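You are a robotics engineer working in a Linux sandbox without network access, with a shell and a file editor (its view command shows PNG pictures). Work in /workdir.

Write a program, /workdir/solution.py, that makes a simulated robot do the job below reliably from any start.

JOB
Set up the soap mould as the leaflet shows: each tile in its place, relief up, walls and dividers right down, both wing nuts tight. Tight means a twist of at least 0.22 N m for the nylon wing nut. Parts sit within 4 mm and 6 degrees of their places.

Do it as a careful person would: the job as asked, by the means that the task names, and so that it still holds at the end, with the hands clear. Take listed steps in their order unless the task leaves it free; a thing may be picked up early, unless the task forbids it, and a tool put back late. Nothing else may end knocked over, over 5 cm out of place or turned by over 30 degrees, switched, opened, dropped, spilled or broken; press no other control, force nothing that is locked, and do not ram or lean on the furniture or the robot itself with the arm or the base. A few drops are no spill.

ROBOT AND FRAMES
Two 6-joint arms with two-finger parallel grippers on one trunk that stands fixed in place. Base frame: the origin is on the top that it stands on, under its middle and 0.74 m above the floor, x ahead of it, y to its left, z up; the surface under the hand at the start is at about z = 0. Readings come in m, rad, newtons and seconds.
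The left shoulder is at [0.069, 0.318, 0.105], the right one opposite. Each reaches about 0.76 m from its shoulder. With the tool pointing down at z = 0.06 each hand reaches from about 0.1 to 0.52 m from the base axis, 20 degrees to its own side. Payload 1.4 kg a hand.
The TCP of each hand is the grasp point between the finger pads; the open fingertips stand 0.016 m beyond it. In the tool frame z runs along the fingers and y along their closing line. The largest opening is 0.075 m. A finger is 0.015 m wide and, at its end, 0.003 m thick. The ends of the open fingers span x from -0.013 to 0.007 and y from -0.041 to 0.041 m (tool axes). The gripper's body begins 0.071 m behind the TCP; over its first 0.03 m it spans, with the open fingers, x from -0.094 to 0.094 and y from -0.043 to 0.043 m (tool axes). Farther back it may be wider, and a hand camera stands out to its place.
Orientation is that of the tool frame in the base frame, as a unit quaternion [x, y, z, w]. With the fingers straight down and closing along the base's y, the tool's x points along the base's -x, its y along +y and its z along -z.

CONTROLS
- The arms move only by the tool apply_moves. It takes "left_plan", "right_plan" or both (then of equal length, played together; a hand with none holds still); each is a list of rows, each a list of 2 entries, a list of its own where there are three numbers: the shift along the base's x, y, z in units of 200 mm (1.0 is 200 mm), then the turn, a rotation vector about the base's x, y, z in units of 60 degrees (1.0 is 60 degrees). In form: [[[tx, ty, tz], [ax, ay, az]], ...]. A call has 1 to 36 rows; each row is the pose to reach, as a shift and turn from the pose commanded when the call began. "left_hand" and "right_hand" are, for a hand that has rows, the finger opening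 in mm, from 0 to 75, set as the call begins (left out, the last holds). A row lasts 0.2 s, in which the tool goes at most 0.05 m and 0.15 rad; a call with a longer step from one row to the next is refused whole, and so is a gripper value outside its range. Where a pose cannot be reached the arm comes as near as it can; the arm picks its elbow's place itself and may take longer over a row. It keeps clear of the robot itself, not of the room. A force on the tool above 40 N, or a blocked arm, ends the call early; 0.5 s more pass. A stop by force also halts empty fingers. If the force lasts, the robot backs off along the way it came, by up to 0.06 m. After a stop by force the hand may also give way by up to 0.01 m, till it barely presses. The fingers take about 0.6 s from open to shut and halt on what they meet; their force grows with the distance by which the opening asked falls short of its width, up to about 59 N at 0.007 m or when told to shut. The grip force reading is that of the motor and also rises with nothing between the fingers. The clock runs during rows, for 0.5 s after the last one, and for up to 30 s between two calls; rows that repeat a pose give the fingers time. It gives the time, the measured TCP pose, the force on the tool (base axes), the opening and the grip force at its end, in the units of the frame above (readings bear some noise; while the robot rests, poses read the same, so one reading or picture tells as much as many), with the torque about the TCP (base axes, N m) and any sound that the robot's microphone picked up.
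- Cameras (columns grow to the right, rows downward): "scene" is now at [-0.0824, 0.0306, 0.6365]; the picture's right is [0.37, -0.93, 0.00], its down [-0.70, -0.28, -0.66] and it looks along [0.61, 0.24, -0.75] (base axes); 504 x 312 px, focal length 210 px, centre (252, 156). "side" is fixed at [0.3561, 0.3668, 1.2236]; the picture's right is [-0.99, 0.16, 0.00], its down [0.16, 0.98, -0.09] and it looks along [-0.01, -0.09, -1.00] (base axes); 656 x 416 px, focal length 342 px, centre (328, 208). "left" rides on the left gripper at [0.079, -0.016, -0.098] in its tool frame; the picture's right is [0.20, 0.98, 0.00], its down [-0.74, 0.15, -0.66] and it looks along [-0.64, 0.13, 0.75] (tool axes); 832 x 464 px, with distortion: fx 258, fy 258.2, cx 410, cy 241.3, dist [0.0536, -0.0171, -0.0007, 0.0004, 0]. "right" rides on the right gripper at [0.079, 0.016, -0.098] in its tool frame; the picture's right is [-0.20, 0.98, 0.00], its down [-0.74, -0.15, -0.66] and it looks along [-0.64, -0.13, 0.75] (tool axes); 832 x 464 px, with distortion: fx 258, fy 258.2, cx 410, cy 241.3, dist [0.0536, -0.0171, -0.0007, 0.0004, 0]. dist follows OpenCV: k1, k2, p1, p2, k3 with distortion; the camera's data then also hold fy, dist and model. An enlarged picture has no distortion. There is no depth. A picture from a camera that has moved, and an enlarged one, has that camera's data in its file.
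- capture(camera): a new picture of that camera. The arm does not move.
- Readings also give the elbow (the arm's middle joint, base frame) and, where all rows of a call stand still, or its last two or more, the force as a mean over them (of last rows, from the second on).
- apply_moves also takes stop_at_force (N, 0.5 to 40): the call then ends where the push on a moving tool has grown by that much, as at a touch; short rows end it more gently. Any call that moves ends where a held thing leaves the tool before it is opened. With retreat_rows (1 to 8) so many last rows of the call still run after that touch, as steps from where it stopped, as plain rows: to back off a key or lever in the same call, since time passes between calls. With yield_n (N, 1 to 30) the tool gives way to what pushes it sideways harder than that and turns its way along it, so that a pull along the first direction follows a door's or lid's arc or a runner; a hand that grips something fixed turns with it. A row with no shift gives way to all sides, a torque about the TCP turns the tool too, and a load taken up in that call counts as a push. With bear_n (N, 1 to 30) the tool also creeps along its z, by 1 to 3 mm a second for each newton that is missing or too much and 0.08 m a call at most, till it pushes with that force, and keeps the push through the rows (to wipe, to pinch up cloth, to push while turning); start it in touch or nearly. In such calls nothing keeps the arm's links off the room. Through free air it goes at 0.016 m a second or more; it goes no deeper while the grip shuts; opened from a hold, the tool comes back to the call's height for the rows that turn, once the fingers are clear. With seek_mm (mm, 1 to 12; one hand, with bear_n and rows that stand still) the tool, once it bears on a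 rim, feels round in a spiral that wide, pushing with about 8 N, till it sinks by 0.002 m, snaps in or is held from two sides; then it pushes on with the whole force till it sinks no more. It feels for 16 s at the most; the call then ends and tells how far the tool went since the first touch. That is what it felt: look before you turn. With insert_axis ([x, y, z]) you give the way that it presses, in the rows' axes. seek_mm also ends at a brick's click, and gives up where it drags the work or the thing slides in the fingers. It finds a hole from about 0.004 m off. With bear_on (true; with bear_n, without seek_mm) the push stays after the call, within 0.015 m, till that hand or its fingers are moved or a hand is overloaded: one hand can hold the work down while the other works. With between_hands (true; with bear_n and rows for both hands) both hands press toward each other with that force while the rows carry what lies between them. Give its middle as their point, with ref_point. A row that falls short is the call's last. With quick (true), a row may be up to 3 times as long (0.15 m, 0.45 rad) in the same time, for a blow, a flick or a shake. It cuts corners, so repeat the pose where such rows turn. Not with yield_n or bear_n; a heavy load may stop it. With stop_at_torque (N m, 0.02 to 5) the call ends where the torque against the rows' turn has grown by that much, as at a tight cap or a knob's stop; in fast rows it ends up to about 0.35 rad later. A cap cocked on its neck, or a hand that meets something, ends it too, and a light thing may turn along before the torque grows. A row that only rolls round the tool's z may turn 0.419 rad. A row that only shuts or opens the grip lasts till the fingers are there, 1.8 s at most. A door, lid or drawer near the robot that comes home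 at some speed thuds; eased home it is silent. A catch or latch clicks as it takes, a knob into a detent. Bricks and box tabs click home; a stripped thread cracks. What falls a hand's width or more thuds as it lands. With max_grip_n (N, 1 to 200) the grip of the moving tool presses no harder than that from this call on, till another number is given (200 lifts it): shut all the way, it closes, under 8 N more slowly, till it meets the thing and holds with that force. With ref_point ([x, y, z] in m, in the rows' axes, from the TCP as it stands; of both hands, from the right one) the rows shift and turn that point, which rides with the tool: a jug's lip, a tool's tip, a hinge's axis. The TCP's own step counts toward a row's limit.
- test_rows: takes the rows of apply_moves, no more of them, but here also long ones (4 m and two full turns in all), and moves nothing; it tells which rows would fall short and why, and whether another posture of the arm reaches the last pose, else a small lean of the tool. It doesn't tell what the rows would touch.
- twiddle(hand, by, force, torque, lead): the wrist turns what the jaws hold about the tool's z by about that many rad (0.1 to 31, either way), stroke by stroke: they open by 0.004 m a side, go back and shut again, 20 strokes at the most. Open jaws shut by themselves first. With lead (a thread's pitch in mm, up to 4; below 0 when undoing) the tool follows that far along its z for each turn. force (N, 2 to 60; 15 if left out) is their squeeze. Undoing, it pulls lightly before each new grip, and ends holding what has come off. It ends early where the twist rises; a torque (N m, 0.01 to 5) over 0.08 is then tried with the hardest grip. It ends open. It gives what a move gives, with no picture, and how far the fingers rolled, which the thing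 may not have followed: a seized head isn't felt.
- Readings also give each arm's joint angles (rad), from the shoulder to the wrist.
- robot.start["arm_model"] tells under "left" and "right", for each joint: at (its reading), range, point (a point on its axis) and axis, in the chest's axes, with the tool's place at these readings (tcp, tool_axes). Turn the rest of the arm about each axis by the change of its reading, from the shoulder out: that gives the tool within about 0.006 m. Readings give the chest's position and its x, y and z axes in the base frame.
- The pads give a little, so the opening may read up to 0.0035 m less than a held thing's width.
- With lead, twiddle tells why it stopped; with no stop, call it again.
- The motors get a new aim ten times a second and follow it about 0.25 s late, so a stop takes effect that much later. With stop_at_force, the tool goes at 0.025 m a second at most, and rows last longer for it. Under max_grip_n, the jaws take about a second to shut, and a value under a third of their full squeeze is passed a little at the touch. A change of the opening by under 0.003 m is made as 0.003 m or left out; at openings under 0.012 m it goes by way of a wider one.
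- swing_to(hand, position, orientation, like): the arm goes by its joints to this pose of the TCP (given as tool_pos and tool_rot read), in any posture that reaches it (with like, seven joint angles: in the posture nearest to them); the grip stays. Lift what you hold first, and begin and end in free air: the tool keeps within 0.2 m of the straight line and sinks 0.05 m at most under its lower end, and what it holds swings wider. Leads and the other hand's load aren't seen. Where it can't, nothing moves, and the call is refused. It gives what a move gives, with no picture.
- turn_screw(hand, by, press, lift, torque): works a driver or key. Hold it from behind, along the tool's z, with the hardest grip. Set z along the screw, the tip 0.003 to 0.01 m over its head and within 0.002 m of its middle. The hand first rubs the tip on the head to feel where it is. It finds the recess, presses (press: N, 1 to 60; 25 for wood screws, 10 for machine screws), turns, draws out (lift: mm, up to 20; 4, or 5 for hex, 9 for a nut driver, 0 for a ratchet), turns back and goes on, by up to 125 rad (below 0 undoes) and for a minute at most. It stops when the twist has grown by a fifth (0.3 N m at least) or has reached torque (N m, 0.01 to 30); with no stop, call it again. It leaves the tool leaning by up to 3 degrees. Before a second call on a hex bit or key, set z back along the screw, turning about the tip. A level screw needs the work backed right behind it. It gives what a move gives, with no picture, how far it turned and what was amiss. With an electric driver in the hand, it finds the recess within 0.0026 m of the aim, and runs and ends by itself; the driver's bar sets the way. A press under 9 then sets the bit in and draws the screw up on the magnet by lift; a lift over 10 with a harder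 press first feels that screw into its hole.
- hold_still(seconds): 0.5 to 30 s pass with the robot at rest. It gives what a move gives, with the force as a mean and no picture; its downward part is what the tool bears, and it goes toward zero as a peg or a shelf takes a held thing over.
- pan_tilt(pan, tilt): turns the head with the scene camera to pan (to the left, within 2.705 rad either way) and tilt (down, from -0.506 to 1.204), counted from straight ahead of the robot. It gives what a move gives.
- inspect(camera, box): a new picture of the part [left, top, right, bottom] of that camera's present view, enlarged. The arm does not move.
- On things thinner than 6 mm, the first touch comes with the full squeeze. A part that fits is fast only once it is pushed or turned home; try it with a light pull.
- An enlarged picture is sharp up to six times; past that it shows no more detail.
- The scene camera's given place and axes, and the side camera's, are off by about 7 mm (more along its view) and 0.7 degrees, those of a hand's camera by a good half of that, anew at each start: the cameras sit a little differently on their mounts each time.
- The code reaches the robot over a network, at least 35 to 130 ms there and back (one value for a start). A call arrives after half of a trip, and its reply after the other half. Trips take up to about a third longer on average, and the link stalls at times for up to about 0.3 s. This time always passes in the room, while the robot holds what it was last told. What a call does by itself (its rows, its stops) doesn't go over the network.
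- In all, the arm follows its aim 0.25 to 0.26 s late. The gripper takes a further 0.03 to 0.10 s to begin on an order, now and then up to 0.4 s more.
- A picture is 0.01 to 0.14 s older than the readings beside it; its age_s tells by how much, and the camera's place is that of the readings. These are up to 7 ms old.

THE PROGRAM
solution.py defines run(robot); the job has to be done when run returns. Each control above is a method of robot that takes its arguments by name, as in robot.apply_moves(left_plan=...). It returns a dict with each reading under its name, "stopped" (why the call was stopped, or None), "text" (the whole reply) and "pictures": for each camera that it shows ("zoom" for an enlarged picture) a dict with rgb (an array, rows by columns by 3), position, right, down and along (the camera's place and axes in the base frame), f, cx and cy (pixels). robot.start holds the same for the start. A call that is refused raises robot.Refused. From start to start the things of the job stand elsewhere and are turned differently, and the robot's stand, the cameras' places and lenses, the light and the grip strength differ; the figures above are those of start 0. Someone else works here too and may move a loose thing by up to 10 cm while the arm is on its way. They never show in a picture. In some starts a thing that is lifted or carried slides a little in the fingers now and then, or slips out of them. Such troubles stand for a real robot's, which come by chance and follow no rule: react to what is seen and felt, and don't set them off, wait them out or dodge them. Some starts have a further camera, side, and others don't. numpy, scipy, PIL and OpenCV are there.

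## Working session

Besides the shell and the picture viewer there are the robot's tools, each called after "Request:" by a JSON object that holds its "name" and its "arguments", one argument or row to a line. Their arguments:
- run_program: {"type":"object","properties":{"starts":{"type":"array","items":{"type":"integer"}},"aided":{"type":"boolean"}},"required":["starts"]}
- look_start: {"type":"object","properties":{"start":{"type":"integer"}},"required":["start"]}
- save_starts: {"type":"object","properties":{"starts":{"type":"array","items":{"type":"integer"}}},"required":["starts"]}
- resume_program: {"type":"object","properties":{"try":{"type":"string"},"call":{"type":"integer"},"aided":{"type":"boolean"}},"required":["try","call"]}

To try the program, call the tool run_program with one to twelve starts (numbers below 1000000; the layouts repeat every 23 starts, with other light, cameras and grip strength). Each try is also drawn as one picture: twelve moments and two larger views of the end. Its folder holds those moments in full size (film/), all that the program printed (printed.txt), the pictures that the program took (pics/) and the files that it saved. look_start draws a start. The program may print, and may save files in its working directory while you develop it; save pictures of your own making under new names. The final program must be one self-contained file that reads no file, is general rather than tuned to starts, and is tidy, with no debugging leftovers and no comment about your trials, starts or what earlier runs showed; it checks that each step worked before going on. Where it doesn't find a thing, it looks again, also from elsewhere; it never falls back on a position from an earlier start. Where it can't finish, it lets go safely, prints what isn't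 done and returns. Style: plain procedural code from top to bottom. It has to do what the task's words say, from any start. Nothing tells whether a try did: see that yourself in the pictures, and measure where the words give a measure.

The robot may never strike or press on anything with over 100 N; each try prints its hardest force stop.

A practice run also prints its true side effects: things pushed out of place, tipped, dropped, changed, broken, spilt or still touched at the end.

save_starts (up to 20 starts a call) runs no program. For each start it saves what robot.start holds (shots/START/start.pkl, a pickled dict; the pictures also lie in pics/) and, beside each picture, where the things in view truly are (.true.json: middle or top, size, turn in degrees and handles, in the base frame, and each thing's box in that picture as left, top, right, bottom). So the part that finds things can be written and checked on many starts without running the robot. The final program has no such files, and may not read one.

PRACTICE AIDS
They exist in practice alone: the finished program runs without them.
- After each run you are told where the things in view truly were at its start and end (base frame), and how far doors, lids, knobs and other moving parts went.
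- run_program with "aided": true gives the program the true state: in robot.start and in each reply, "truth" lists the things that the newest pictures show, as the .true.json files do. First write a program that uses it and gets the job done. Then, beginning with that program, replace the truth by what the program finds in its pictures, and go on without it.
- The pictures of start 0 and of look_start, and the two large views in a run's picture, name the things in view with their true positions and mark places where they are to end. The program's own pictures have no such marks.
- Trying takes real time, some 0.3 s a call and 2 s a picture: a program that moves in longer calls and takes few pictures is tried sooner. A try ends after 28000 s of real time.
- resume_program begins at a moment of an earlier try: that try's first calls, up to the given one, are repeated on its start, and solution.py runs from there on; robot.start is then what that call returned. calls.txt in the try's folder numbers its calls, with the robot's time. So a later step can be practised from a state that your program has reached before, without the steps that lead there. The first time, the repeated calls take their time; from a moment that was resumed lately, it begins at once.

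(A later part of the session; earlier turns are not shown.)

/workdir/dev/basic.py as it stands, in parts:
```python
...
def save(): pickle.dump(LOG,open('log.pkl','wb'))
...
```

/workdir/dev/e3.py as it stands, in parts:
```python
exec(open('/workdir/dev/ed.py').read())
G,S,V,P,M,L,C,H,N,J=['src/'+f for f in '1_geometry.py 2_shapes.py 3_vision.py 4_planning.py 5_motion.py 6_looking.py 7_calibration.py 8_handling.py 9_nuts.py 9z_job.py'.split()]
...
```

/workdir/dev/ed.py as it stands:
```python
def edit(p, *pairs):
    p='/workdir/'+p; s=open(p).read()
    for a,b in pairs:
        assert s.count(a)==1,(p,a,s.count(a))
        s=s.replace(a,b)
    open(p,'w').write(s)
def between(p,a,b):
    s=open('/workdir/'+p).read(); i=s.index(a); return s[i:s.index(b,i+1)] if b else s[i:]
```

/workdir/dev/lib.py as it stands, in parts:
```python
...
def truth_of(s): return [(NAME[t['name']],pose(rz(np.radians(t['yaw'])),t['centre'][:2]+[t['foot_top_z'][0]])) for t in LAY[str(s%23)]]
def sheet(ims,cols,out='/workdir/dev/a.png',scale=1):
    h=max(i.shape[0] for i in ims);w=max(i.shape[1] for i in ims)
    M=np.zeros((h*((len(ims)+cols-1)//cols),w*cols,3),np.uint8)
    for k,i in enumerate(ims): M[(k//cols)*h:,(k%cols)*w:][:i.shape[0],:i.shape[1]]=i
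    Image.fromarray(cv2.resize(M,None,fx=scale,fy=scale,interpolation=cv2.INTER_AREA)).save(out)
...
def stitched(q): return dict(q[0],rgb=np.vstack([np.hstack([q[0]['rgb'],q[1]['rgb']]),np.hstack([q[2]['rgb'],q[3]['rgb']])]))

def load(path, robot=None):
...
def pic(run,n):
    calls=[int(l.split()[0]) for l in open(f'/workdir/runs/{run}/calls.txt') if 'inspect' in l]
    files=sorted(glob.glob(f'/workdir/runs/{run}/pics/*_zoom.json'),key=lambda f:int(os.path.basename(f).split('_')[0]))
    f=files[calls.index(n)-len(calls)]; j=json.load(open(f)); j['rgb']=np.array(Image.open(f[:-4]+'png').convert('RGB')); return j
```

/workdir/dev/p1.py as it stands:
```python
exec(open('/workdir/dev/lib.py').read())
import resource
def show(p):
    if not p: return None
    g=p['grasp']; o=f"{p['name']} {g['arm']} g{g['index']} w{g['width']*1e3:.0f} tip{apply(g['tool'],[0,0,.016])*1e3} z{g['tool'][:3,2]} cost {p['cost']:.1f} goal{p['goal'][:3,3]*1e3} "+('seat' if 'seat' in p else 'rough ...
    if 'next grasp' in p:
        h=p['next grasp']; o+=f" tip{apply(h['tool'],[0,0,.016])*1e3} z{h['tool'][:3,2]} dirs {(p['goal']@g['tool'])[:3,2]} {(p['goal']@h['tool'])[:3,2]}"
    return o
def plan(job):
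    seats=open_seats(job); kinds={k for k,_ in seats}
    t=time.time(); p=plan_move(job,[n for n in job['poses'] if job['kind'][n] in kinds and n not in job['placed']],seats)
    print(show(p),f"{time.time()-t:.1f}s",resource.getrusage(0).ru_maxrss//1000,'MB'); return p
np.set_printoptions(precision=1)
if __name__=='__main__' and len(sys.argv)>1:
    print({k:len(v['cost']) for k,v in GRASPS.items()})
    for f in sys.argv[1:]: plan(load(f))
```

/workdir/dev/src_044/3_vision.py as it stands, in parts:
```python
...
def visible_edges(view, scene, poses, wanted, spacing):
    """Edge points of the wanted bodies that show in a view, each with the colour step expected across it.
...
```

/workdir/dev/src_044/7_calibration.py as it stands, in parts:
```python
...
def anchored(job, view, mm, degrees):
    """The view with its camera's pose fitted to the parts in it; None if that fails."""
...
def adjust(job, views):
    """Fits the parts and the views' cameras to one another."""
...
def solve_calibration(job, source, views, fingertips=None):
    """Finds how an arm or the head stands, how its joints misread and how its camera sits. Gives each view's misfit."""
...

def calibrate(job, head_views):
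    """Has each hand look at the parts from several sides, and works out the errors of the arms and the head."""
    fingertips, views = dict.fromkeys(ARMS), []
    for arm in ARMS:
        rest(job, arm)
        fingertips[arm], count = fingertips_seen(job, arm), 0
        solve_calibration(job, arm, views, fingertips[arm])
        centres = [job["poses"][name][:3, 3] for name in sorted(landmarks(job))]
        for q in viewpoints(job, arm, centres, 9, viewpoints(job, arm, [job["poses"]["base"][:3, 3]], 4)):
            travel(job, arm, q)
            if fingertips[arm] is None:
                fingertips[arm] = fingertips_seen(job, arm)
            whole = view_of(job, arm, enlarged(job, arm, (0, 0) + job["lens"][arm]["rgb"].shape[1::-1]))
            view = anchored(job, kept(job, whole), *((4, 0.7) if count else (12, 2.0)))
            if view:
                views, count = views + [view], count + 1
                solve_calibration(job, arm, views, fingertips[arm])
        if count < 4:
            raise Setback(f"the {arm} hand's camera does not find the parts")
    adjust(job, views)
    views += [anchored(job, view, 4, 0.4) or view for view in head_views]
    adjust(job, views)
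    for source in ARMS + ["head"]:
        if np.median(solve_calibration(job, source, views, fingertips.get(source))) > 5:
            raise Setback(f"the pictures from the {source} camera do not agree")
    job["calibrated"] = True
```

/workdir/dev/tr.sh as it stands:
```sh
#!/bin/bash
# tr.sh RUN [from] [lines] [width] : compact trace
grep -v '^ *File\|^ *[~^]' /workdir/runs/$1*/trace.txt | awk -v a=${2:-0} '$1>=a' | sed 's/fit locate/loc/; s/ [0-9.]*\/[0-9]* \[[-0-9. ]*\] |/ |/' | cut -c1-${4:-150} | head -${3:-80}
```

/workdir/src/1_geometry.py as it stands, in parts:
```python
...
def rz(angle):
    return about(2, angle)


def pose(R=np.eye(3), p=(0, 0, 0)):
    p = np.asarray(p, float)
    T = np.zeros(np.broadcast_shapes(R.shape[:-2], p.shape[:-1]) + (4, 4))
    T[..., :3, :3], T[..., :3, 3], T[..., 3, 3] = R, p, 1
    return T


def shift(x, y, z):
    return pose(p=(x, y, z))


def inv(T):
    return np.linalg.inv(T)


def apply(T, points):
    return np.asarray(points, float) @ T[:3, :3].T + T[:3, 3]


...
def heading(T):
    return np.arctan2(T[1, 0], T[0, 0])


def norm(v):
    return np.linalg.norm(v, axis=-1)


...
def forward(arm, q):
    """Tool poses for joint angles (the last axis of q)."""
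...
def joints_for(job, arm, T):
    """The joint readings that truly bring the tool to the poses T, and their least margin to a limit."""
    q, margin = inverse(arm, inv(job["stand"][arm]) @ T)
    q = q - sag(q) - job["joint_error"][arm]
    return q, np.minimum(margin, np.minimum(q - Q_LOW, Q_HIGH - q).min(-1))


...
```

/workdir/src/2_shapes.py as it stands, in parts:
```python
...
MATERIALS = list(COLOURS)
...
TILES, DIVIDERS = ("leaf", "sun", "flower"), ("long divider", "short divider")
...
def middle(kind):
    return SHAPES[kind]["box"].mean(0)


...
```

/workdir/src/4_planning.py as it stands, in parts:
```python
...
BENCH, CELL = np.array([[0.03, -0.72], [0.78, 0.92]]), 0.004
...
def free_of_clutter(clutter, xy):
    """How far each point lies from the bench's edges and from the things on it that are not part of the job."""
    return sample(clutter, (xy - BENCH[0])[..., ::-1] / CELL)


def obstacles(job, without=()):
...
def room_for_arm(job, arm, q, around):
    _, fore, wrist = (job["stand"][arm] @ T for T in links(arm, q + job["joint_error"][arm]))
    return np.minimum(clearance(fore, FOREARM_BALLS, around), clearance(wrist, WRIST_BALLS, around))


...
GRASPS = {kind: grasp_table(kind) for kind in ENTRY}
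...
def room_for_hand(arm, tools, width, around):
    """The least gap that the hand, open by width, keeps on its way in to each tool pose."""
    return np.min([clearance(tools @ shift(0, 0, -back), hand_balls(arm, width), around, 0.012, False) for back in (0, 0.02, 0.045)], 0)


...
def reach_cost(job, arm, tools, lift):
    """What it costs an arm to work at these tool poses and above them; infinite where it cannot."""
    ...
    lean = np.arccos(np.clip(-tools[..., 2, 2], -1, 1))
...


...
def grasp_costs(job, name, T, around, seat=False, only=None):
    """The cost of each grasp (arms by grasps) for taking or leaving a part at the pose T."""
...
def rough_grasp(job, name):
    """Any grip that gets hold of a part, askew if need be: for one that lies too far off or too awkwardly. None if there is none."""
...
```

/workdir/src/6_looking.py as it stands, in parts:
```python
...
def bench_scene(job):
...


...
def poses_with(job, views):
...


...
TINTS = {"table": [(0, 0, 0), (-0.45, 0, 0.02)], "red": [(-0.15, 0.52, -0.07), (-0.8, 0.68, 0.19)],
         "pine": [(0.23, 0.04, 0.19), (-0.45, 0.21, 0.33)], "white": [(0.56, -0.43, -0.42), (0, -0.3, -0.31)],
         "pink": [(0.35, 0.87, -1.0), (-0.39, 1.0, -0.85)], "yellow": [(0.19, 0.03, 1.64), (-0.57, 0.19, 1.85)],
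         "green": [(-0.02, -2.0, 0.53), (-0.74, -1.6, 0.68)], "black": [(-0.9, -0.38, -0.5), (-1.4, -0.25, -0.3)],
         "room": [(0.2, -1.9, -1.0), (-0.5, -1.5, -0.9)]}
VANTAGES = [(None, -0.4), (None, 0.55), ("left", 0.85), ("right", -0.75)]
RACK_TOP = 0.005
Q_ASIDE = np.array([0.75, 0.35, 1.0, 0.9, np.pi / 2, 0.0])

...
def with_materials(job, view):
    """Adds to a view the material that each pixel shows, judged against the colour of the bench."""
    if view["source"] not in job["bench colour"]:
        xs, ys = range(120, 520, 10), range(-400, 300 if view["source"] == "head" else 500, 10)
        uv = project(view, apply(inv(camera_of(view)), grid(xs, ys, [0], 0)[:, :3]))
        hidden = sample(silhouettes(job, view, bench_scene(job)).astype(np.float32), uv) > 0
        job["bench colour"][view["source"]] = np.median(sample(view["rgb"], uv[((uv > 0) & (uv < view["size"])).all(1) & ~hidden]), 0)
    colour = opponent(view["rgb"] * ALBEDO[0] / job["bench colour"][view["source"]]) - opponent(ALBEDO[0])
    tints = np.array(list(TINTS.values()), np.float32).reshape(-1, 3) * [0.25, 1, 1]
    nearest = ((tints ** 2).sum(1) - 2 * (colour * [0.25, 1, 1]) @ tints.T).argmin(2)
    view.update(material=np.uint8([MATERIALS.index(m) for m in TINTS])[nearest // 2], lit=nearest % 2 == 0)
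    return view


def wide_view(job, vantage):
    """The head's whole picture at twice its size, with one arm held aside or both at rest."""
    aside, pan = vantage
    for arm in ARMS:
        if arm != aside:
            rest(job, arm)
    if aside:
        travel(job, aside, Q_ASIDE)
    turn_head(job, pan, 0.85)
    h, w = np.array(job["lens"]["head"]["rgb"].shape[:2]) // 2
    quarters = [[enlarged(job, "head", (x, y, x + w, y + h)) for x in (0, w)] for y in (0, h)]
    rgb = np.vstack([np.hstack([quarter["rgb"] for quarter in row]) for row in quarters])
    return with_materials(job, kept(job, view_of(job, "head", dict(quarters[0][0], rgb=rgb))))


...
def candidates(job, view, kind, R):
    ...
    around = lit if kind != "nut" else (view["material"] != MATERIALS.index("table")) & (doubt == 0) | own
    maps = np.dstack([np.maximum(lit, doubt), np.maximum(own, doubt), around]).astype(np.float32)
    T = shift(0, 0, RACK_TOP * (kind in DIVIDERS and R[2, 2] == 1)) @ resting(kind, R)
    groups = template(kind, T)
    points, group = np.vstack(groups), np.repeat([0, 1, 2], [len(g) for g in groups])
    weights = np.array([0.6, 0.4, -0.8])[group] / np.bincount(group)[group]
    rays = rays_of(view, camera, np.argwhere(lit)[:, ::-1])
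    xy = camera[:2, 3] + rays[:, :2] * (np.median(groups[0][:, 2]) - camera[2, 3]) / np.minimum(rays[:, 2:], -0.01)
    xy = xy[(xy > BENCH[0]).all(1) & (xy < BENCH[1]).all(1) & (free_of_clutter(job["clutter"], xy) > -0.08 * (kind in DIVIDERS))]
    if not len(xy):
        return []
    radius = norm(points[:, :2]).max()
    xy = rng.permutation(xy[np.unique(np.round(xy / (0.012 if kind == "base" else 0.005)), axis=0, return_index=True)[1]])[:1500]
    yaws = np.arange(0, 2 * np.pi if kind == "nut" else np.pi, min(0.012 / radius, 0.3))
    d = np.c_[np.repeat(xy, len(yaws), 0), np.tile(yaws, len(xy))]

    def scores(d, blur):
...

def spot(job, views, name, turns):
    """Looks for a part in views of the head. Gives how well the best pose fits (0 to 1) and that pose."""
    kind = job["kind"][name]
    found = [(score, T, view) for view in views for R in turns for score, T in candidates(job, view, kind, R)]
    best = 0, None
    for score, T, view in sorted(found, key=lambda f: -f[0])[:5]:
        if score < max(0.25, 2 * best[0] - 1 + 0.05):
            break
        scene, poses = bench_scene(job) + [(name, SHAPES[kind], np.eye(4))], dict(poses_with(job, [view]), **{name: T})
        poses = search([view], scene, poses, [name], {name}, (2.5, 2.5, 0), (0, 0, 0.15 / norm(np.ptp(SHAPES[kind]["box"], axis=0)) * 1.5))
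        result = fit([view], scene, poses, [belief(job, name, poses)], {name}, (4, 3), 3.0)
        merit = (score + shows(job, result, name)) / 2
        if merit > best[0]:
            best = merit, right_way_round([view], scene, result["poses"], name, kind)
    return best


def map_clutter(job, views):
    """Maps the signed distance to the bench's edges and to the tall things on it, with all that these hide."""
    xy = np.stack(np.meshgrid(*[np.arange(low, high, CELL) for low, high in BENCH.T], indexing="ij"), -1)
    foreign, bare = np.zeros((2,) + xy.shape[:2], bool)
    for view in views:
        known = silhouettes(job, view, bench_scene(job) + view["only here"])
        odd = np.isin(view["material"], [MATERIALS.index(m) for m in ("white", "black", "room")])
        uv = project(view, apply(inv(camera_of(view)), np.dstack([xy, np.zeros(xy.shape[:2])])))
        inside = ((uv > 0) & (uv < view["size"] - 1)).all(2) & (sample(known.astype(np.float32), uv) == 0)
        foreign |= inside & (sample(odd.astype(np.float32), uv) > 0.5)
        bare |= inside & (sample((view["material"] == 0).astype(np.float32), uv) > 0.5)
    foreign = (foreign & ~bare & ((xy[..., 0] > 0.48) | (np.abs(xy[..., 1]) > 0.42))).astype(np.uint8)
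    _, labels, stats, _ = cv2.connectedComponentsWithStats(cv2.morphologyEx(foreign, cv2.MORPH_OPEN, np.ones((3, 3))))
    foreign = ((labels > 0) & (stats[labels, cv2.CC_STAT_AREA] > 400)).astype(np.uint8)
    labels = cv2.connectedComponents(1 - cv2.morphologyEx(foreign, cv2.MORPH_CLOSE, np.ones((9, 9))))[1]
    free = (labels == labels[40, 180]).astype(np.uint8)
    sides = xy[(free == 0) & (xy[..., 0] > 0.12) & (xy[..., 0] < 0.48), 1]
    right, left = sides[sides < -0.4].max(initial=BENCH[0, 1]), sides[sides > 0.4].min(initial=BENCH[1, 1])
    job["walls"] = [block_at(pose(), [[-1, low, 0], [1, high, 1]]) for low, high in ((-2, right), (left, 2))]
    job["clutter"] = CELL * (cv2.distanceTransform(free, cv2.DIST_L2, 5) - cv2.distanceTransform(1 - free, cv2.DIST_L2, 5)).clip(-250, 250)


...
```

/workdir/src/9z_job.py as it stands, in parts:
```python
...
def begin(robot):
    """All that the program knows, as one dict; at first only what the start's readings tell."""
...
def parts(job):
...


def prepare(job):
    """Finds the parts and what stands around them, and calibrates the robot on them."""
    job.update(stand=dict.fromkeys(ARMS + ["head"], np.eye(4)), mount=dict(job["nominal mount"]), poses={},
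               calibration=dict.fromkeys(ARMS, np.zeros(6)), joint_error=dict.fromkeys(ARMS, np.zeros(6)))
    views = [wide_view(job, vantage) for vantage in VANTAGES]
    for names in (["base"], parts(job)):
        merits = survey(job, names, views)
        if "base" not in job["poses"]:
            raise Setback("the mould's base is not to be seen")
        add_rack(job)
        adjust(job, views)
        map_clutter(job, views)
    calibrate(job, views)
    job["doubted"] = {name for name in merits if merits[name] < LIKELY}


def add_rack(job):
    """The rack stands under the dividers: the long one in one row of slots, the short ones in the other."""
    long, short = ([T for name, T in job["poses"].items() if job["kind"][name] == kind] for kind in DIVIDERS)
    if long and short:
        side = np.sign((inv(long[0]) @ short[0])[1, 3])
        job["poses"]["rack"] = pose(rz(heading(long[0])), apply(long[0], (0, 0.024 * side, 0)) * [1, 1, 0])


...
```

```bash
cd /workdir; grep -h 'out of reach' runs/04[0-5]*/trace.txt | cut -c1-220 | grep -v '^28\|^913' | head; cat > /tmp/q.py <<'E'
exec(open('/workdir/dev/p1.py').read().split("if __name__")[0])
job=load(sorted(glob.glob('/workdir/runs/045_start97/state_04*'))[0])
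name=[n for n in job['poses'] if 'short' in n and n not in job['placed']][0]
print(name, job['poses'][name][:3,3], job['poses'][name][:3,:3], [w[2:] for w in job['walls']])
around=obstacles(job,[name]); kind=job['kind'][name]; T=job['poses'][name]
tools=T@GRASPS[kind]['tool']
rc=reach_cost(job,'left',tools,0.025); print('reachable',np.isfinite(rc).sum())
k=np.nonzero(np.isfinite(rc))[0]
for label,ar in (('all',around),('noclutter',{'blocks':around['blocks']})):
    room=room_for_hand('left',tools[k],0.004,ar); arm=room_for_arm(job,'left',joints_for(job,'left',tools[k])[0],ar)
    print(label,np.sort(room)[::-1][:8]*1e3,np.sort(arm)[::-1][:3]*1e3)
c=grasp_costs(job,name,T,around); print(np.isfinite(c).sum(1))
for i in np.argsort(c[0])[:6]: print(i,c[0,i],apply(GRASPS[kind]['tool'][i],[0,0,.016])*1e3,GRASPS[kind]['tool'][i][:3,2])
print(rough_grasp(job,name) is not None)
im=(job['clutter']>0).astype(np.uint8)*200
for n,P in job['poses'].items(): cv2.circle(im,tuple(((P[:2,3]-BENCH[0])/CELL).astype(int)[::-1].tolist()),2,60,-1)
Image.fromarray(im[::-1,::-1]).resize((820,376)).save('/workdir/dev/a.png')
E
python /tmp/q.py; dev/tr.sh 045_start97 380 30 200
```

```text
1225 TEXT apply_moves left hand out of reach, approached as far as the arm can: row 1 (row 1: the arm can't take that pose from this posture; short by 0.0 m and 0.052 rad)
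short divider 2 [0.6 0.  0. ] [[ 1.  0. -0.]
 [-0. -0. -1.]
 [-0.  1. -0.]] [(array([-1., -2.,  0.]), array([ 1. , -0.4,  1. ])), (array([-1. ,  0.9,  0. ]), array([1., 2., 1.]))]
reachable 0
all [] []
noclutter [] []
[0 0]
0 inf [-37.   0.  18.] [ 0.  0. -1.]
1 inf [-37.   0.  27.] [ 0.  0. -1.]
2 inf [-37.   0.  34.] [ 0.  0. -1.]
3 inf [-29.   0.  18.] [ 0.  0. -1.]
4 inf [-29.   0.  27.] [ 0.  0. -1.]
5 inf [-29.   0.  34.] [ 0.  0. -1.]
False
380 lower [0.6 -0.5 1.6 0.4 -0.3 0.1] z 62.1 F[0 -2 6] lag[0 1 -9]
383 loc x1 left | long divider 1 0.88/217 [-0.1 0.1 0.2 -0.1 0. -0.1]
383 misfit long divider [1.3 0.6] [-0.4 -0.8 -0.4 0.1 -0.5 0.1]
385 set_jaws left 22.0 -> 22.0 0.0 at [341.3 230.2 62.9] F[0 0 0] lag[0 0 0]
389 loc x1 left | long divider 1 0.92/388 [-0.4 -0.2 -0.8 -0.5 -0.1 -0.1]
389 misfit long divider [0.6 -0.7] [-0.4 -0.2 -0.8 -0.5 -0.1 -0.1]
389 ==== next_move t=618 real=535 placed=11 404MB
389 plan_move short divider 1 left g1529 seat cost 2.0 [341 202 18]
391 fit sight x1 left | short divider 1 0.77/197 [0.7 -0.3 -0.2 -0.5 -0.7 -0.1]
395 line_up [-0.8 -0.6 -2.8 -0.3 0. 0.1] F[0 0 0] lag[1 0 -3]
398 set_jaws left 0.0 -> 2.9 59.0 at [373.4 569.6 53.6] F[-2 -1 2] lag[1 -1 -5]
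402 loc x1 left | short divider 1 0.91/157 [0.1 -0.3 -1.2 0. 0.5 0.2]
402 misfit short divider [2.7 69.3] [0.2 0.8 67.6 0. 1.8 -1.1]
403 line_up [0. -0.1 1.8 -0.2 -0.4 0. ] F[2 0 0] lag[0 0 0]
404 lower [-1.4 0.1 -0.4 -0.1 -0.1 0.2] z 108.1 F[2 0 0] lag[1 0 0]
406 loc x1 left | short divider 1 0.96/153 [-0.2 0. 0. 0. -0.2 0.1]
406 misfit short divider [1. 43.6] [-0.4 0.6 43.5 0.1 -0.1 0.2]
408 lower [0. 0.2 0.2 -0.2 -0.6 0.3] z 83.7 F[2 0 1] lag[0 0 -4]
410 loc x1 left | short divider 1 0.74/117 [0.2 0. -0.1 0. 0.1 -0.1]
410 misfit short divider [0.8 20.1] [0.1 -0.6 19.5 -0.1 -0.6 0.3]
411 lower [-0.1 -0.3 0.8 0. -0.4 0.3] z 72.2 F[0 0 1] lag[0 0 -5]
413 loc x1 left | short divider 1 0.97/83 [0.2 0. -0.1 0. 0.2 0. ]
413 misfit short divider [1.1 7.9] [-0.2 -0.7 7.6 0. -0.3 0.3]
414 lower [-0.2 -0.4 3.9 0. 0. 0.1] z 66.2 F[0 0 6] lag[0 0 -9]
416 loc x1 left | short divider 1 0.97/82 [0.2 0. -0.1 0. 0.2 0. ]
416 misfit short divider [1.1 2.7] [-0.5 -0.9 2.5 0.1 0.2 0.2]
418 set_jaws left 14.3 -> 14.0 0.0 at [358.4 203.5 67.7] F[-1 0 -1] lag[1 0 0]
421 loc x1 left | short divider 1 0.98/107 [-0.3 0. 0.2 0.1 -0.1 0.5]
421 misfit short divider [0.8 0.3] [0. 0.3 0.2 -0.1 -0.1 0.5]
421 ==== next_move t=655 real=570 placed=12 404MB
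```

```bash
cd /workdir; grep 'survey\|map_cl\|out_of_place\|best_guess' runs/045_start97/trace.txt | cut -c1-600 | head -12; cat > /tmp/w.py <<'E'
exec(open('/workdir/dev/lib.py').read())
run=sys.argv[1]
ns=[int(l.split()[0]) for l in open(f'/workdir/runs/{run}/calls.txt') if 'inspect' in l][:16]
ims=[stitched([pic(run,n) for n in ns[k:k+4]])['rgb'] for k in range(0,16,4)]
sheet([ims[int(i)] for i in sys.argv[2]],2)
E
python /tmp/w.py 045_start97 12
```

```text
27 survey 4 views base:0.87[339 243 0]
27 map_clutter [524. -440.]
27 survey 4 views leaf 1:0.95[302 -189 0] sun 1:0.92[510 -55 0] flower 1:0.94[509 -145 0] leaf 2:0.93[518 20 0] sun 2:0.91[404 15 0] flower 2:0.95[462 87 0] wall 1:0.93[428 437 0] wall 2:0.80[384 470 0] block 1:0.89[305 -61 0] block 2:0.81[523 -281 0] long divider 1:0.79[429 523 5] short divider 1:0.76[359 571 5] short divider 2:0.67[613 40 2] cleat 1:0.85[325 658 0] cleat 2:0.77[501 630 0] nut 1:0.88[499 180 7] nut 2:0.85[519 300 8]
27 map_clutter [888. -440.]
434 out_of_place []
434 out_of_place ['short divider 2']
447 survey 4 views short divider 2:0.67[612 39 2]
447 best_guess short divider 2 head 7 0.53 [610 38 8] up[11. 99. 2.] yaw -0 0s
452 best_guess short divider 2 left 8 0.24 [619 39 -5] up[4. 100. 2.] yaw -1 1s
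456 best_guess short divider 2 left 8 0.37 [614 30 5] up[-1. 100. -2.] yaw -1 1s
467 out_of_place []
467 out_of_place []
```

View /workdir/dev/a.png

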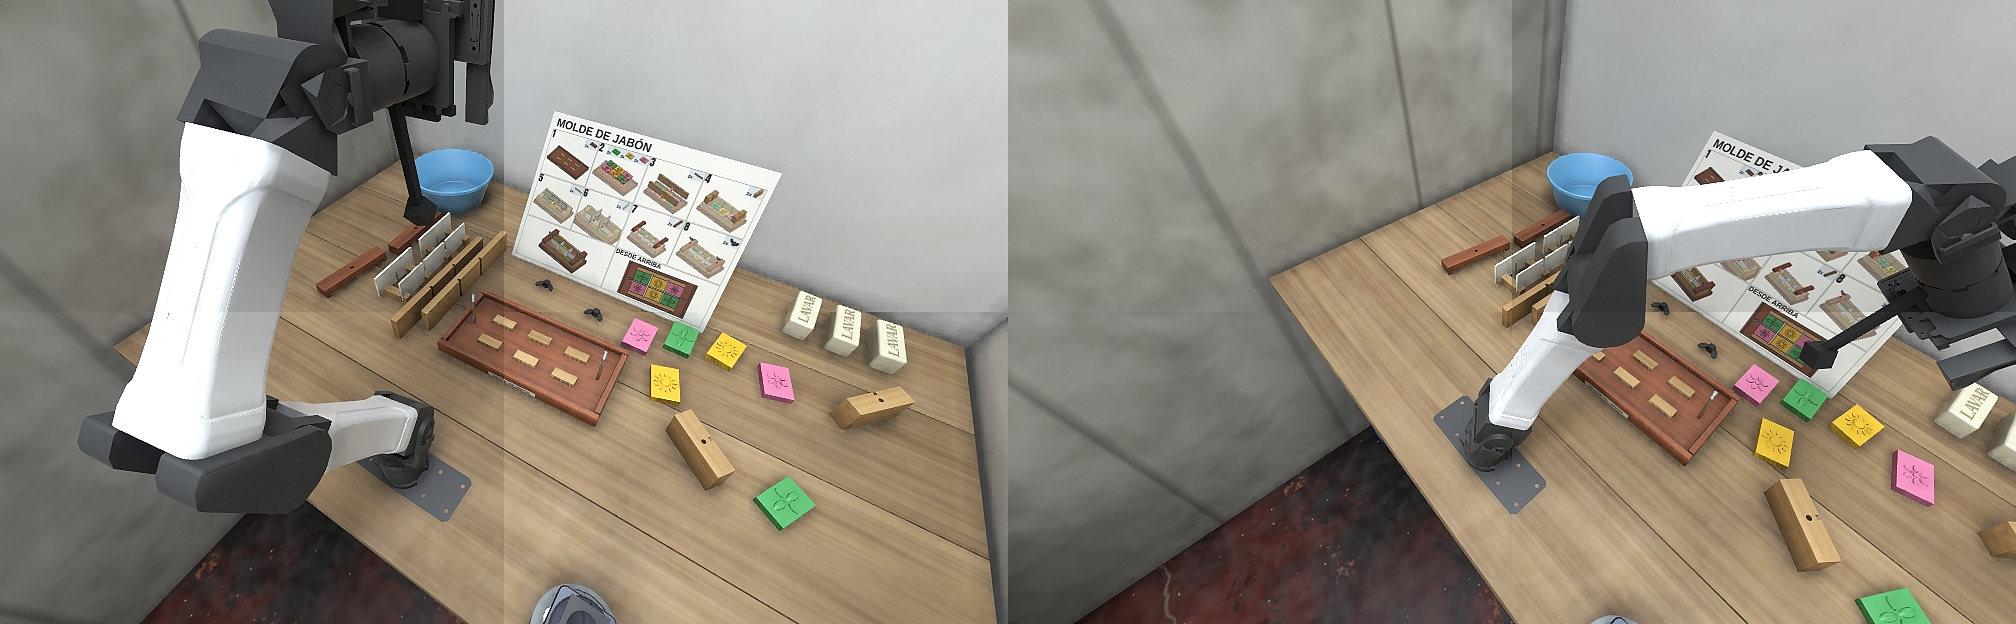

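```bash
cd /workdir; for d in runs/*; do if [ -f $d/calls.txt ] && [ "$(head -30 $d/calls.txt | grep -c pan_tilt)" = 4 ] && [ "$(ls $d/pics | grep -c '^00[0-9]_zoom.png')" -gt 2 ]; then echo -n "$(basename $d) "; fi; done; echo; ls runs/045_start97/pics | head -12; ls shots/5; cat > dev/s1.py <<'E'
exec(open('/workdir/dev/lib.py').read())
class Done(Exception): pass
class Fake:
    Refused=KeyError
    def __init__(s,run):
        s.run=run; n=int(run.split('start')[1]); s.start=pickle.load(open(f'/workdir/shots/{n%23}/start.pkl','rb'))
        for cam in ('scene','left','right'):
            f=f'/workdir/runs/{run}/pics/000_{cam}'
            if os.path.exists(f+'.json'): s.start['pictures'][cam]=dict(json.load(open(f+'.json')),rgb=np.array(Image.open(f+'.png').convert('RGB')))
        s.ns=[int(l.split()[0]) for l in open(f'/workdir/runs/{run}/calls.txt') if 'inspect' in l][:16]; s.t=0
    def pan_tilt(s,pan,tilt): s.t+=1; return {'head pan, tilt':[pan,tilt],'time':s.t}
    def inspect(s,**k): return {'pictures':{'zoom':pic(s.run,s.ns.pop(0))}}
def travel(job,arm,q,jaws=None):
    job['out'].add(arm); T=forward(arm,q); job['command'][arm]=q
    job['now'][arm+'_tool_pos']=T[:3,3]; job['now'][arm+'_tool_rot']=Rotation.from_matrix(T[:3,:3]).as_quat()
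def calibrate(job,views): job['views']=views
_survey=survey; M={}
def survey(job,names,views): o=_survey(job,names,views); M.update(o); return o
def check(run):
    t=time.time(); job=begin(Fake(run)); M.clear(); prepare(job)
    truth=truth_of(int(run.split('start')[1])); bad=[]
    for n in parts(job)+['base']:
        k=job['kind'][n]
        if n not in job['poses']: bad.append(n+' MISSING')
        elif k!='nut':
            d=min(norm((apply(job['poses'][n],middle(k))-T[:3,3])[:2]) for kk,T in truth if kk==k)
            if d>0.025: bad.append(f"{n} WRONG {(job['poses'][n][:3,3]*1e3).astype(int)} {M[n]:.2f}")
    print(run,f"{time.time()-t:.0f}s",'div',np.array([M[n] for n in M if 'divider' in n]),'least',[f"{n} {M[n]:.2f}" for n in sorted(M,key=M.get)[:2]],(np.array([job['walls'][1][2][1], job['walls'][0][3][1]])*1e3).astype(int),bad,flush=True)
    return job
if __name__=='__main__':
    for run in sys.argv[1:]: check(run)
E
python dev/s1.py 045_start97 044_start88
```

```text
013_start25 034_start51 034_start52 034_start54 034_start55 034_start56 034_start57 034_start60 044_start69 044_start70 044_start72 044_start76 044_start81 044_start88 045_start101 045_start52 045_start54 045_start94 045_start96 045_start97 
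000_left.json
000_left.png
000_right.json
000_right.png
000_scene.json
000_scene.png
000_side.json
000_side.png
007_zoom.json
007_zoom.png
008_zoom.json
008_zoom.png
pics
start.pkl
045_start97 22s div [0.8  0.77 0.67] least ['short divider 2 0.67', 'short divider 1 0.77'] [ 888 -439] ['short divider 2 WRONG [611  39   2] 0.67']
044_start88 20s div [0.8  0.71 0.71] least ['short divider 1 0.71', 'short divider 2 0.71'] [ 892 -435] []ls: cannot access 'runs/030_start25/pics': No such file or directory
```

```bash
cd /workdir; cat > /tmp/e2.py <<'E'
exec(open('/workdir/dev/ed.py').read())
P='src/6_looking.py'
edit(P,
 ('''    xy = xy[(xy > BENCH[0]).all(1) & (xy < BENCH[1]).all(1) & (free_of_clutter(job["clutter"], xy) > -0.08 * (kind in DIVIDERS))]''',
  '''    free = free_of_clutter(job["clutter"], xy) > 0
    for name in job["poses"] if kind in DIVIDERS else []:
        if job["kind"][name] in DIVIDERS + ("rack",):
            free |= norm(xy - job["poses"][name][:2, 3]) < 0.15
    xy = xy[(xy > BENCH[0]).all(1) & (xy < BENCH[1]).all(1) & free]'''),
 ('''def map_clutter(job, views):
    """Maps the signed distance to the bench's edges and to the tall things on it, with all that these hide."""''',
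  '''def map_clutter(job, views, least_area):
    """Maps the signed distance to the bench's edges and to the tall things on it that hide at least so much of it."""'''),
 ('stats[labels, cv2.CC_STAT_AREA] > 400)', 'stats[labels, cv2.CC_STAT_AREA] > least_area / CELL ** 2)'))
edit('src/9z_job.py',
 ('for names in (["base"], parts(job)):', 'for names, least_area in ((["base"], 0.05), (parts(job), 0.0064)):'),
 ('map_clutter(job, views)', 'map_clutter(job, views, least_area)'))
E
python /tmp/e2.py; (python dev/s1.py 045_start97 044_start88 044_start69 044_start70 044_start72 044_start76 044_start81 045_start101 045_start52 > /tmp/a.txt 2>&1 &) ; python dev/s1.py 045_start54 045_start94 045_start96 034_start51 034_start55 034_start56 034_start57 034_start60 013_start25 2>&1 | tail -12; sleep 15; cat /tmp/a.txt
```

```text
045_start54 26s div [0.84 0.8  0.8 ] least ['short divider 2 0.80', 'short divider 1 0.80'] [ 584 -719] []
045_start94 28s div [0.86 0.89 0.88] least ['cleat 2 0.80', 'cleat 1 0.84'] [ 628 -671] []
045_start96 42s div [0.73 0.75 0.74] least ['nut 2 0.00', 'long divider 1 0.73'] [ 696 -652] ['short divider 1 WRONG [351 307   4] 0.75', 'nut 2 MISSING']
034_start51 31s div [0.8  0.76 0.61] least ['short divider 2 0.61', 'short divider 1 0.76'] [ 896 -435] ['short divider 2 WRONG [ 676 -168    4] 0.61']
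034_start55 31s div [0.84 0.87 0.57] least ['short divider 2 0.57', 'cleat 2 0.83'] [ 688 -639] ['short divider 2 WRONG [ 684 -160    2] 0.57']
034_start56 32s div [0.79 0.81 0.76] least ['short divider 2 0.76', 'long divider 1 0.79'] [ 784 -539] []
034_start57 27s div [0.89 0.91 0.87] least ['block 2 0.81', 'cleat 2 0.84'] [ 684 -639] []
034_start60 30s div [0.82 0.85 0.85] least ['block 2 0.70', 'long divider 1 0.82'] [ 688 -639] []
013_start25 30s div [0.84 0.88 0.88] least ['block 2 0.76', 'cleat 2 0.81'] [ 616 -684] []
045_start97 31s div [0.82 0.77 0.63] least ['short divider 2 0.63', 'short divider 1 0.77'] [ 888 -439] ['short divider 2 WRONG [ 735 -144    2] 0.63']
044_start88 30s div [0.82 0.72 0.7 ] least ['short divider 2 0.70', 'short divider 1 0.72'] [ 892 -435] []
044_start69 29s div [0.82 0.82 0.78] least ['short divider 2 0.78', 'cleat 2 0.78'] [ 884 -423] []
044_start70 29s div [0.87 0.91 0.84] least ['block 2 0.81', 'wall 2 0.82'] [ 680 -636] []
044_start72 29s div [0.89 0.91 0.74] least ['cleat 2 0.71', 'short divider 2 0.74'] [ 884 -439] []
044_start76 30s div [0.86 0.88 0.87] least ['sun 2 0.74', 'cleat 2 0.74'] [ 684 -647] []
044_start81 28s div [0.79 0.83 0.82] least ['long divider 1 0.79', 'nut 2 0.81'] [ 684 -639] []
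045_start101 39s div [0.8  0.75 0.74] least ['sun 2 0.00', 'cleat 2 0.69'] [ 688 -639] ['sun 2 MISSING']
045_start52 31s div [0.83 0.9  0.87] least ['block 2 0.70', 'cleat 2 0.79'] [ 672 -639] []
```

```bash
cd /workdir; cat > dev/s2.py <<'E'
exec(open('/workdir/dev/s1.py').read().split("if __name__")[0])
ims=[]
for a in sys.argv[1:]:
    run,ks=a.split(':'); job=check(run)
    for k in ks:
        v=job['views'][int(k)]; im=np.clip(v['rgb'],0,255).astype(np.uint8).copy()
        e=visible_edges(v,bench_scene(job),poses_with(job,[v]),set(job['poses']),2.0)
        for p in e['uv']: im[int(round(p[1])),int(round(p[0]))]=(0,0,255)
        ims.append(im[100:520,150:900])
sheet(ims,2,scale=1.25)
E
python dev/s2.py 045_start96:12 045_start101:03; grep 'survey\|best_guess' runs/045_start101/trace.txt runs/045_start96/trace.txt -h | cut -c1-140
```

```text
045_start96 32s div [0.73 0.75 0.74] least ['nut 2 0.00', 'long divider 1 0.73'] [ 696 -652] ['short divider 1 WRONG [351 307   4] 0.75', 'nut 2 MISSING']
045_start101 30s div [0.8  0.75 0.74] least ['sun 2 0.00', 'cleat 2 0.69'] [ 688 -639] ['sun 2 MISSING']
27 survey 4 views base:0.90[272 26 0]
27 survey 4 views leaf 1:0.95[281 -220 0] sun 1:0.85[385 -265 0] flower 1:0.96[417 -182 0] leaf 2:0.92[523 -188 0] sun 2:0.43None flower 2:0
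117 survey 4 views sun 2:0.66[503 -269 0]
117 best_guess sun 2 head 6 0.93 [504 -270 -1] up[0. 0. 100.] yaw 3 0s
121 best_guess sun 2 right 7 0.91 [503 -269 0] up[0. 0. 100.] yaw 3 1s
467 survey 2 views 
541 survey 2 views 
574 survey 4 views block 2:0.67[351 480 0]
574 best_guess block 2 head 7 0.93 [348 477 3] up[0. 1. 100.] yaw -142 1s
579 best_guess block 2 left 8 0.97 [351 480 0] up[0. 0. 100.] yaw -142 2s
666 survey 2 views 
804 survey 2 views 
836 survey 4 views block 2:0.63[351 482 0]
836 best_guess block 2 head 5 0.92 [349 479 2] up[0. 1. 100.] yaw -151 0s
841 best_guess block 2 left 8 0.96 [351 481 0] up[0. 0. 100.] yaw -151 1s
1065 survey 4 views nut 2:0.90[434 -40 7]
1065 best_guess nut 2 head 15 1.00 [435 -39 6] up[4. 100. -2.] yaw -140 2s
1069 best_guess nut 2 right 13 1.00 [435 -39 5] up[2. 100. 1.] yaw -140 1s
27 survey 4 views base:0.85[288 -15 0]
27 survey 4 views leaf 1:0.95[306 -469 0] sun 1:0.95[415 -147 0] flower 1:0.95[322 -192 0] leaf 2:0.94[530 -176 0] sun 2:0.87[369 -286 0] fl
122 survey 4 views nut 2:0.80[493 -17 7] sun 1:0.94[416 -174 0] leaf 2:0.92[531 -204 0] nut 1:0.00[743 666 7]
122 best_guess sun 1 head 7 0.98 [417 -174 -2] up[0. -1. 100.] yaw 161 1s
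126 best_guess sun 1 right 7 0.97 [415 -173 0] up[0. 0. 100.] yaw -19 1s
126 best_guess leaf 2 head 7 0.97 [533 -204 -3] up[1. 0. 100.] yaw -6 1s
130 best_guess leaf 2 right 7 0.95 [531 -203 0] up[0. 0. 100.] yaw 174 1s
130 best_guess nut 2 head 6 1.00 [495 -19 5] up[-8. 100. -2.] yaw 66 1s
134 best_guess nut 2 right 7 1.00 [493 -19 6] up[-1. 100. -4.] yaw 70 1s
134 best_guess nut 1 head 7 0.41 [510 -15 9] up[-10. -99. 2.] yaw 62 1s
139 best_guess nut 1 left 7 1.00 [491 -104 6] up[2. 100. 1.] yaw 166 1s
472 survey 2 views short divider 2:0.78[483 342 5]
472 best_guess short divider 2 head 7 0.97 [483 343 3] up[0. -2. 100.] yaw 174 0s
476 best_guess short divider 2 left 8 0.91 [479 341 7] up[1. -1. 100.] yaw 174 1s
573 survey 4 views cleat 1:0.74[296 501 0]
573 best_guess cleat 1 head 7 0.95 [302 508 23] up[2. -3. -100.] yaw 56 1s
578 best_guess cleat 1 left 7 0.77 [303 509 23] up[1. -1. -100.] yaw 54 2s
851 survey 2 views nut 2:0.85[376 -164 7]
851 best_guess nut 2 head 11 1.00 [376 -163 7] up[3. 100. -5.] yaw 96 1s
855 best_guess nut 2 right 12 1.00 [374 -163 7] up[-2. 100. -6.] yaw 93 1s
890 survey 2 views nut 2:0.87[312 -190 7]
890 best_guess nut 2 head 10 1.00 [312 -190 6] up[-4. 100. 0.] yaw 27 1s
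894 best_guess nut 2 right 7 1.00 [309 -190 8] up[-3. 100. 1.] yaw 28 1s
917 survey 2 views nut 2:0.87[312 -190 7]
917 best_guess nut 2 head 10 1.00 [313 -190 5] up[-3. 100. 2.] yaw 27 1s
921 best_guess nut 2 right 12 1.00 [309 -191 8] up[-3. 100. 1.] yaw 27 1s
```

View /workdir/dev/a.png

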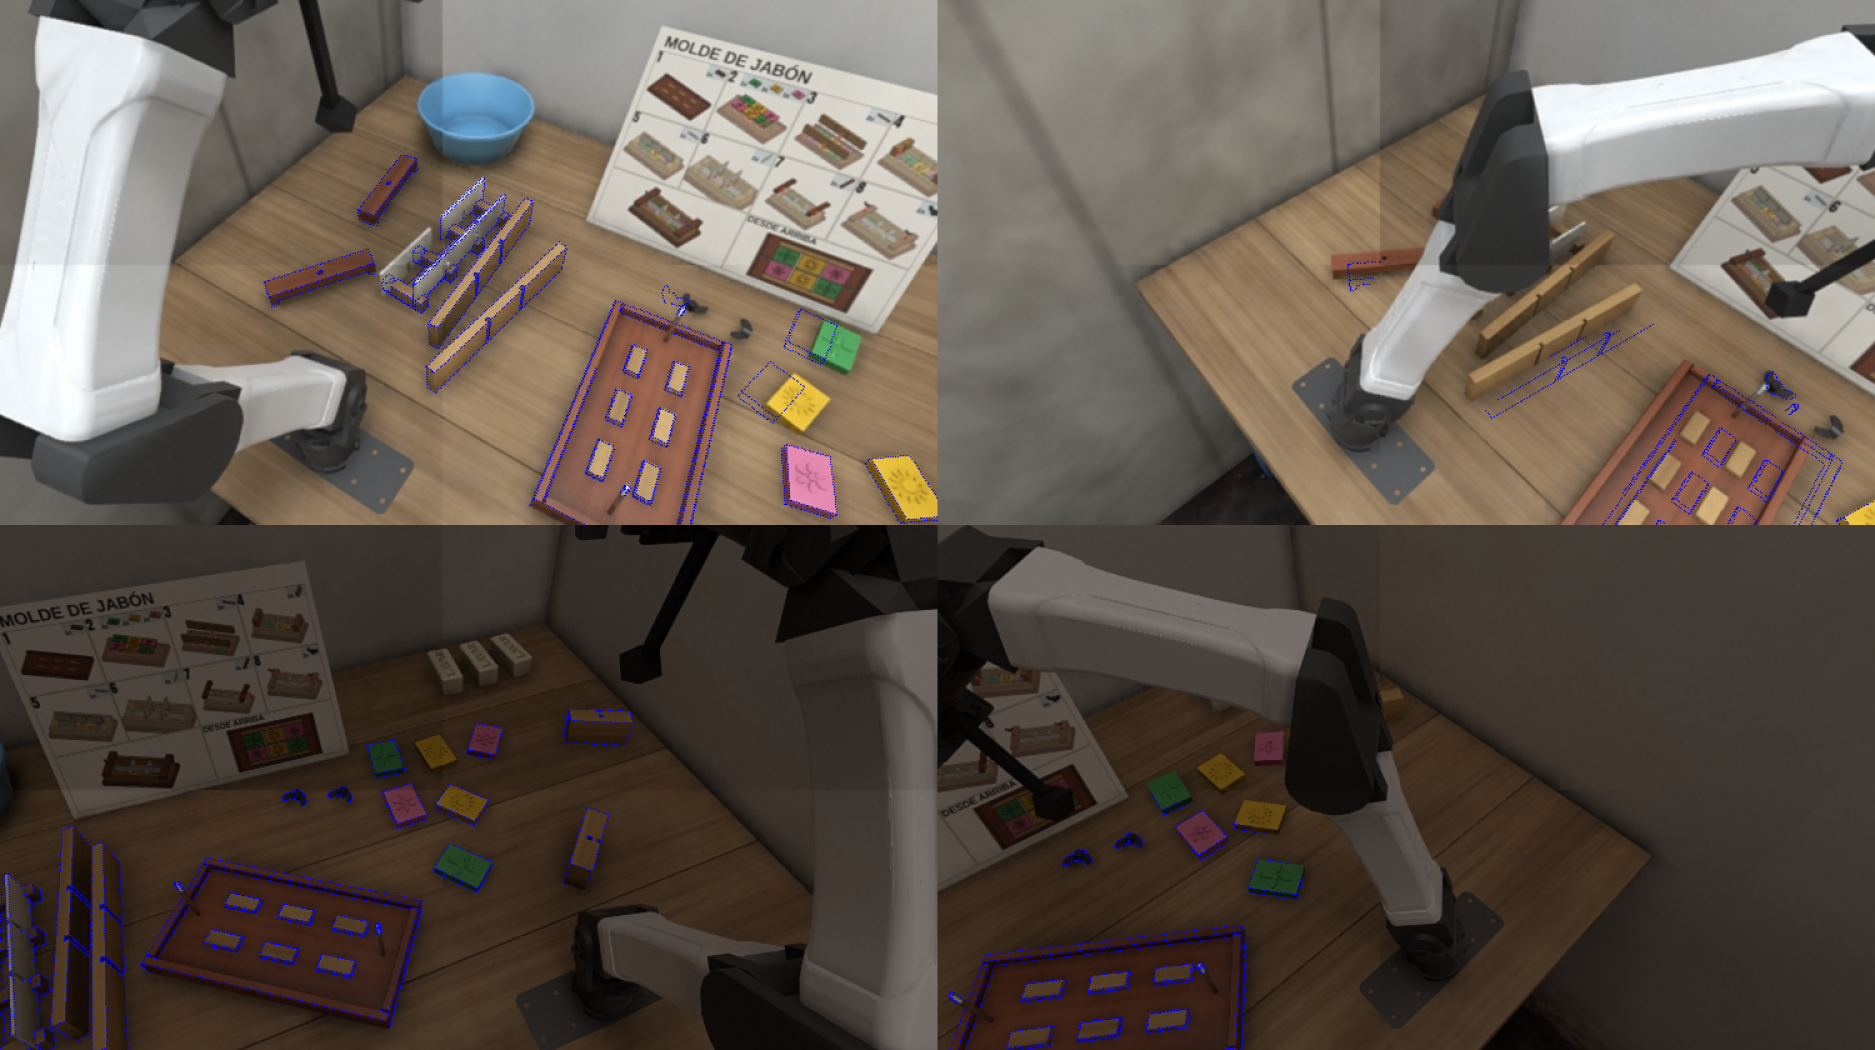

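```bash
cd /workdir; cat > /tmp/e3.py <<'E'
exec(open('/workdir/dev/ed.py').read())
P='src/6_looking.py'
edit(P,
 (between(P,'    tints = np.array(list(TINTS','def wide_view'), '''    tints, light = np.array(list(TINTS.values()), np.float32).reshape(-1, 3) * [0.25, 1, 1], 0
    for _ in range(2):
        colour[..., 0] -= light
        nearest = ((tints ** 2).sum(1) - 2 * (colour * [0.25, 1, 1]) @ tints.T).argmin(2)
        bench = np.float32(nearest < 2)
        light = cv2.blur(colour[..., 0] * bench, (151, 151)) / (cv2.blur(bench, (151, 151)) + 0.02)
    view.update(material=np.uint8([MATERIALS.index(m) for m in TINTS])[nearest // 2], lit=nearest % 2 == 0)
    return view


'''),
 ('''    """Adds to a view the material that each pixel shows, judged against the colour of the bench."""''',
  '''    """Adds to a view the material that each pixel shows, judged against the bench's colour and its brightness nearby."""'''),
 ('''    free = free_of_clutter(job["clutter"], xy) > 0
    for name in job["poses"] if kind in DIVIDERS else []:
        if job["kind"][name] in DIVIDERS + ("rack",):
            free |= norm(xy - job["poses"][name][:2, 3]) < 0.15
    xy = xy[(xy > BENCH[0]).all(1) & (xy < BENCH[1]).all(1) & free]''',
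  '''    xy = xy[(xy > BENCH[0]).all(1) & (xy < BENCH[1]).all(1) & (free_of_clutter(job["clutter"], xy) > 0)]'''),
 ('''def spot(job, views, name, turns):''','''def rack_slots(job, kind):
    """The free places in the rack for a divider, going by the rack or, till that is known, by the long divider in it."""
    if "rack" in job["poses"]:
        slots = [job["poses"]["rack"] @ shift(x, y, RACK_TOP) for x, y in RACK_SLOTS.get(kind, [])]
    else:
        rows = [T for name, T in job["poses"].items() if job["kind"][name] == "long divider" and kind == "short divider"]
        slots = [T @ shift(x, 2 * k * y, 0) for T in rows for x, y in RACK_SLOTS[kind] for k in (-1, 1)]
    return [T for T in slots if all(norm(T[:3, 3] - other[:3, 3]) > 0.02 for other in job["poses"].values())]


def spot(job, views, name, turns):'''),
 ('''    best = 0, None
    for score, T, view in sorted(found, key=lambda f: -f[0])[:5]:
''','''    found = [(0.85, T, view) for T in rack_slots(job, kind) for view in views] + sorted(found, key=lambda f: -f[0])[:5]
    best = 0, None
    for score, T, view in found:
'''),
 ('''        if score < max(0.25, 2 * best[0] - 1 + 0.05):
            break
''','''        if score < max(0.25, 2 * best[0] - 0.95):
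            continue
'''),
 ('RACK_TOP = 0.005\n','RACK_TOP, RACK_SLOTS = 0.005, {"long divider": [(0, -0.024)], "short divider": [(-0.07, 0.024), (0.07, 0.024)]}\n'),
)
edit('src/7_calibration.py',
 ('''def calibrate(job, head_views):''','''def align_head(job, views):
    """Makes the head's views agree with one another, by way of the parts that are known so far."""
    fitted = list(filter(None, (anchored(job, view, 8, 1) for view in views)))
    adjust(job, fitted)
    solve_calibration(job, "head", fitted)
    for view in views:
        view["pose"] = job["stand"]["head"] @ view["reading"] @ job["mount"]["head"] @ inv(view["mount"])
    adjust(job, views)


def calibrate(job, head_views):'''))
edit('src/9z_job.py',('        adjust(job, views)\n','        align_head(job, views)\n'),
 ('''        side = np.sign((inv(long[0]) @ short[0])[1, 3])
        job["poses"]["rack"] = pose(rz(heading(long[0])), apply(long[0], (0, 0.024 * side, 0)) * [1, 1, 0])''',
  '''        T = long[0] @ pose(rz(np.pi * ((inv(long[0]) @ short[0])[1, 3] < 0)))
        job["poses"]["rack"] = pose(rz(heading(T)), apply(T, (0, 0.024, 0)) * [1, 1, 0])'''))
E
python /tmp/e3.py; cat > dev/s_all.sh <<'E'
cd /workdir
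(python dev/s1.py 045_start97 044_start88 044_start69 044_start70 044_start72 044_start76 044_start81 045_start101 045_start52 > /tmp/a.txt 2>&1 &) ; python dev/s1.py 045_start54 045_start94 045_start96 034_start51 034_start55 034_start56 034_start57 034_start60 013_start25 2>&1 | tail -12; sleep 20; cat /tmp/a.txt
E
bash dev/s_all.sh
```

```text
045_start54 34s div [0.83 0.86 0.86] least ['wall 2 0.83', 'long divider 1 0.83'] [ 580 -719] []
045_start94 31s div [0.81 0.86 0.86] least ['long divider 1 0.81', 'cleat 2 0.83'] [ 648 -676] []
045_start96 40s div [0.72 0.86 0.84] least ['nut 2 0.63', 'long divider 1 0.72'] [ 672 -655] []
034_start51 31s div [0.83 0.83 0.74] least ['short divider 2 0.74', 'cleat 2 0.79'] [ 896 -435] []
034_start55 34s div [0.77 0.87 0.86] least ['long divider 1 0.77', 'cleat 2 0.83'] [ 688 -639] []
034_start56 36s div [0.74 0.85 0.84] least ['long divider 1 0.74', 'block 2 0.81'] [ 784 -539] []
034_start57 33s div [0.88 0.91 0.87] least ['block 2 0.81', 'nut 2 0.84'] [ 684 -639] []
034_start60 35s div [0.79 0.88 0.85] least ['long divider 1 0.79', 'wall 2 0.83'] [ 684 -639] []
013_start25 35s div [0.82 0.87 0.87] least ['block 2 0.77', 'long divider 1 0.82'] [ 644 -679] []
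045_start97 35s div [0.75 0.79 0.74] least ['short divider 2 0.74', 'long divider 1 0.75'] [ 888 -439] []
044_start88 32s div [0.82 0.8  0.74] least ['short divider 2 0.74', 'cleat 2 0.80'] [ 888 -439] []
044_start69 36s div [0.8  0.84 0.84] least ['nut 2 0.69', 'cleat 1 0.79'] [ 904 -423] []
044_start70 33s div [0.79 0.88 0.87] least ['long divider 1 0.79', 'wall 2 0.80'] [ 688 -644] []
044_start72 32s div [0.82 0.9  0.81] least ['cleat 2 0.76', 'cleat 1 0.80'] [ 884 -439] []
044_start76 34s div [0.81 0.84 0.84] least ['sun 2 0.74', 'cleat 2 0.76'] [ 680 -652] []
044_start81 31s div [0.78 0.85 0.85] least ['long divider 1 0.78', 'nut 2 0.82'] [ 692 -631] []
045_start101 46s div [0.79 0.89 0.85] least ['sun 2 0.00', 'block 2 0.63'] [ 684 -639] ['sun 2 MISSING', 'block 2 WRONG [ 443 -553   15] 0.63']
045_start52 33s div [0.81 0.86 0.86] least ['long divider 1 0.81', 'sun 2 0.81'] [ 688 -644] []
```

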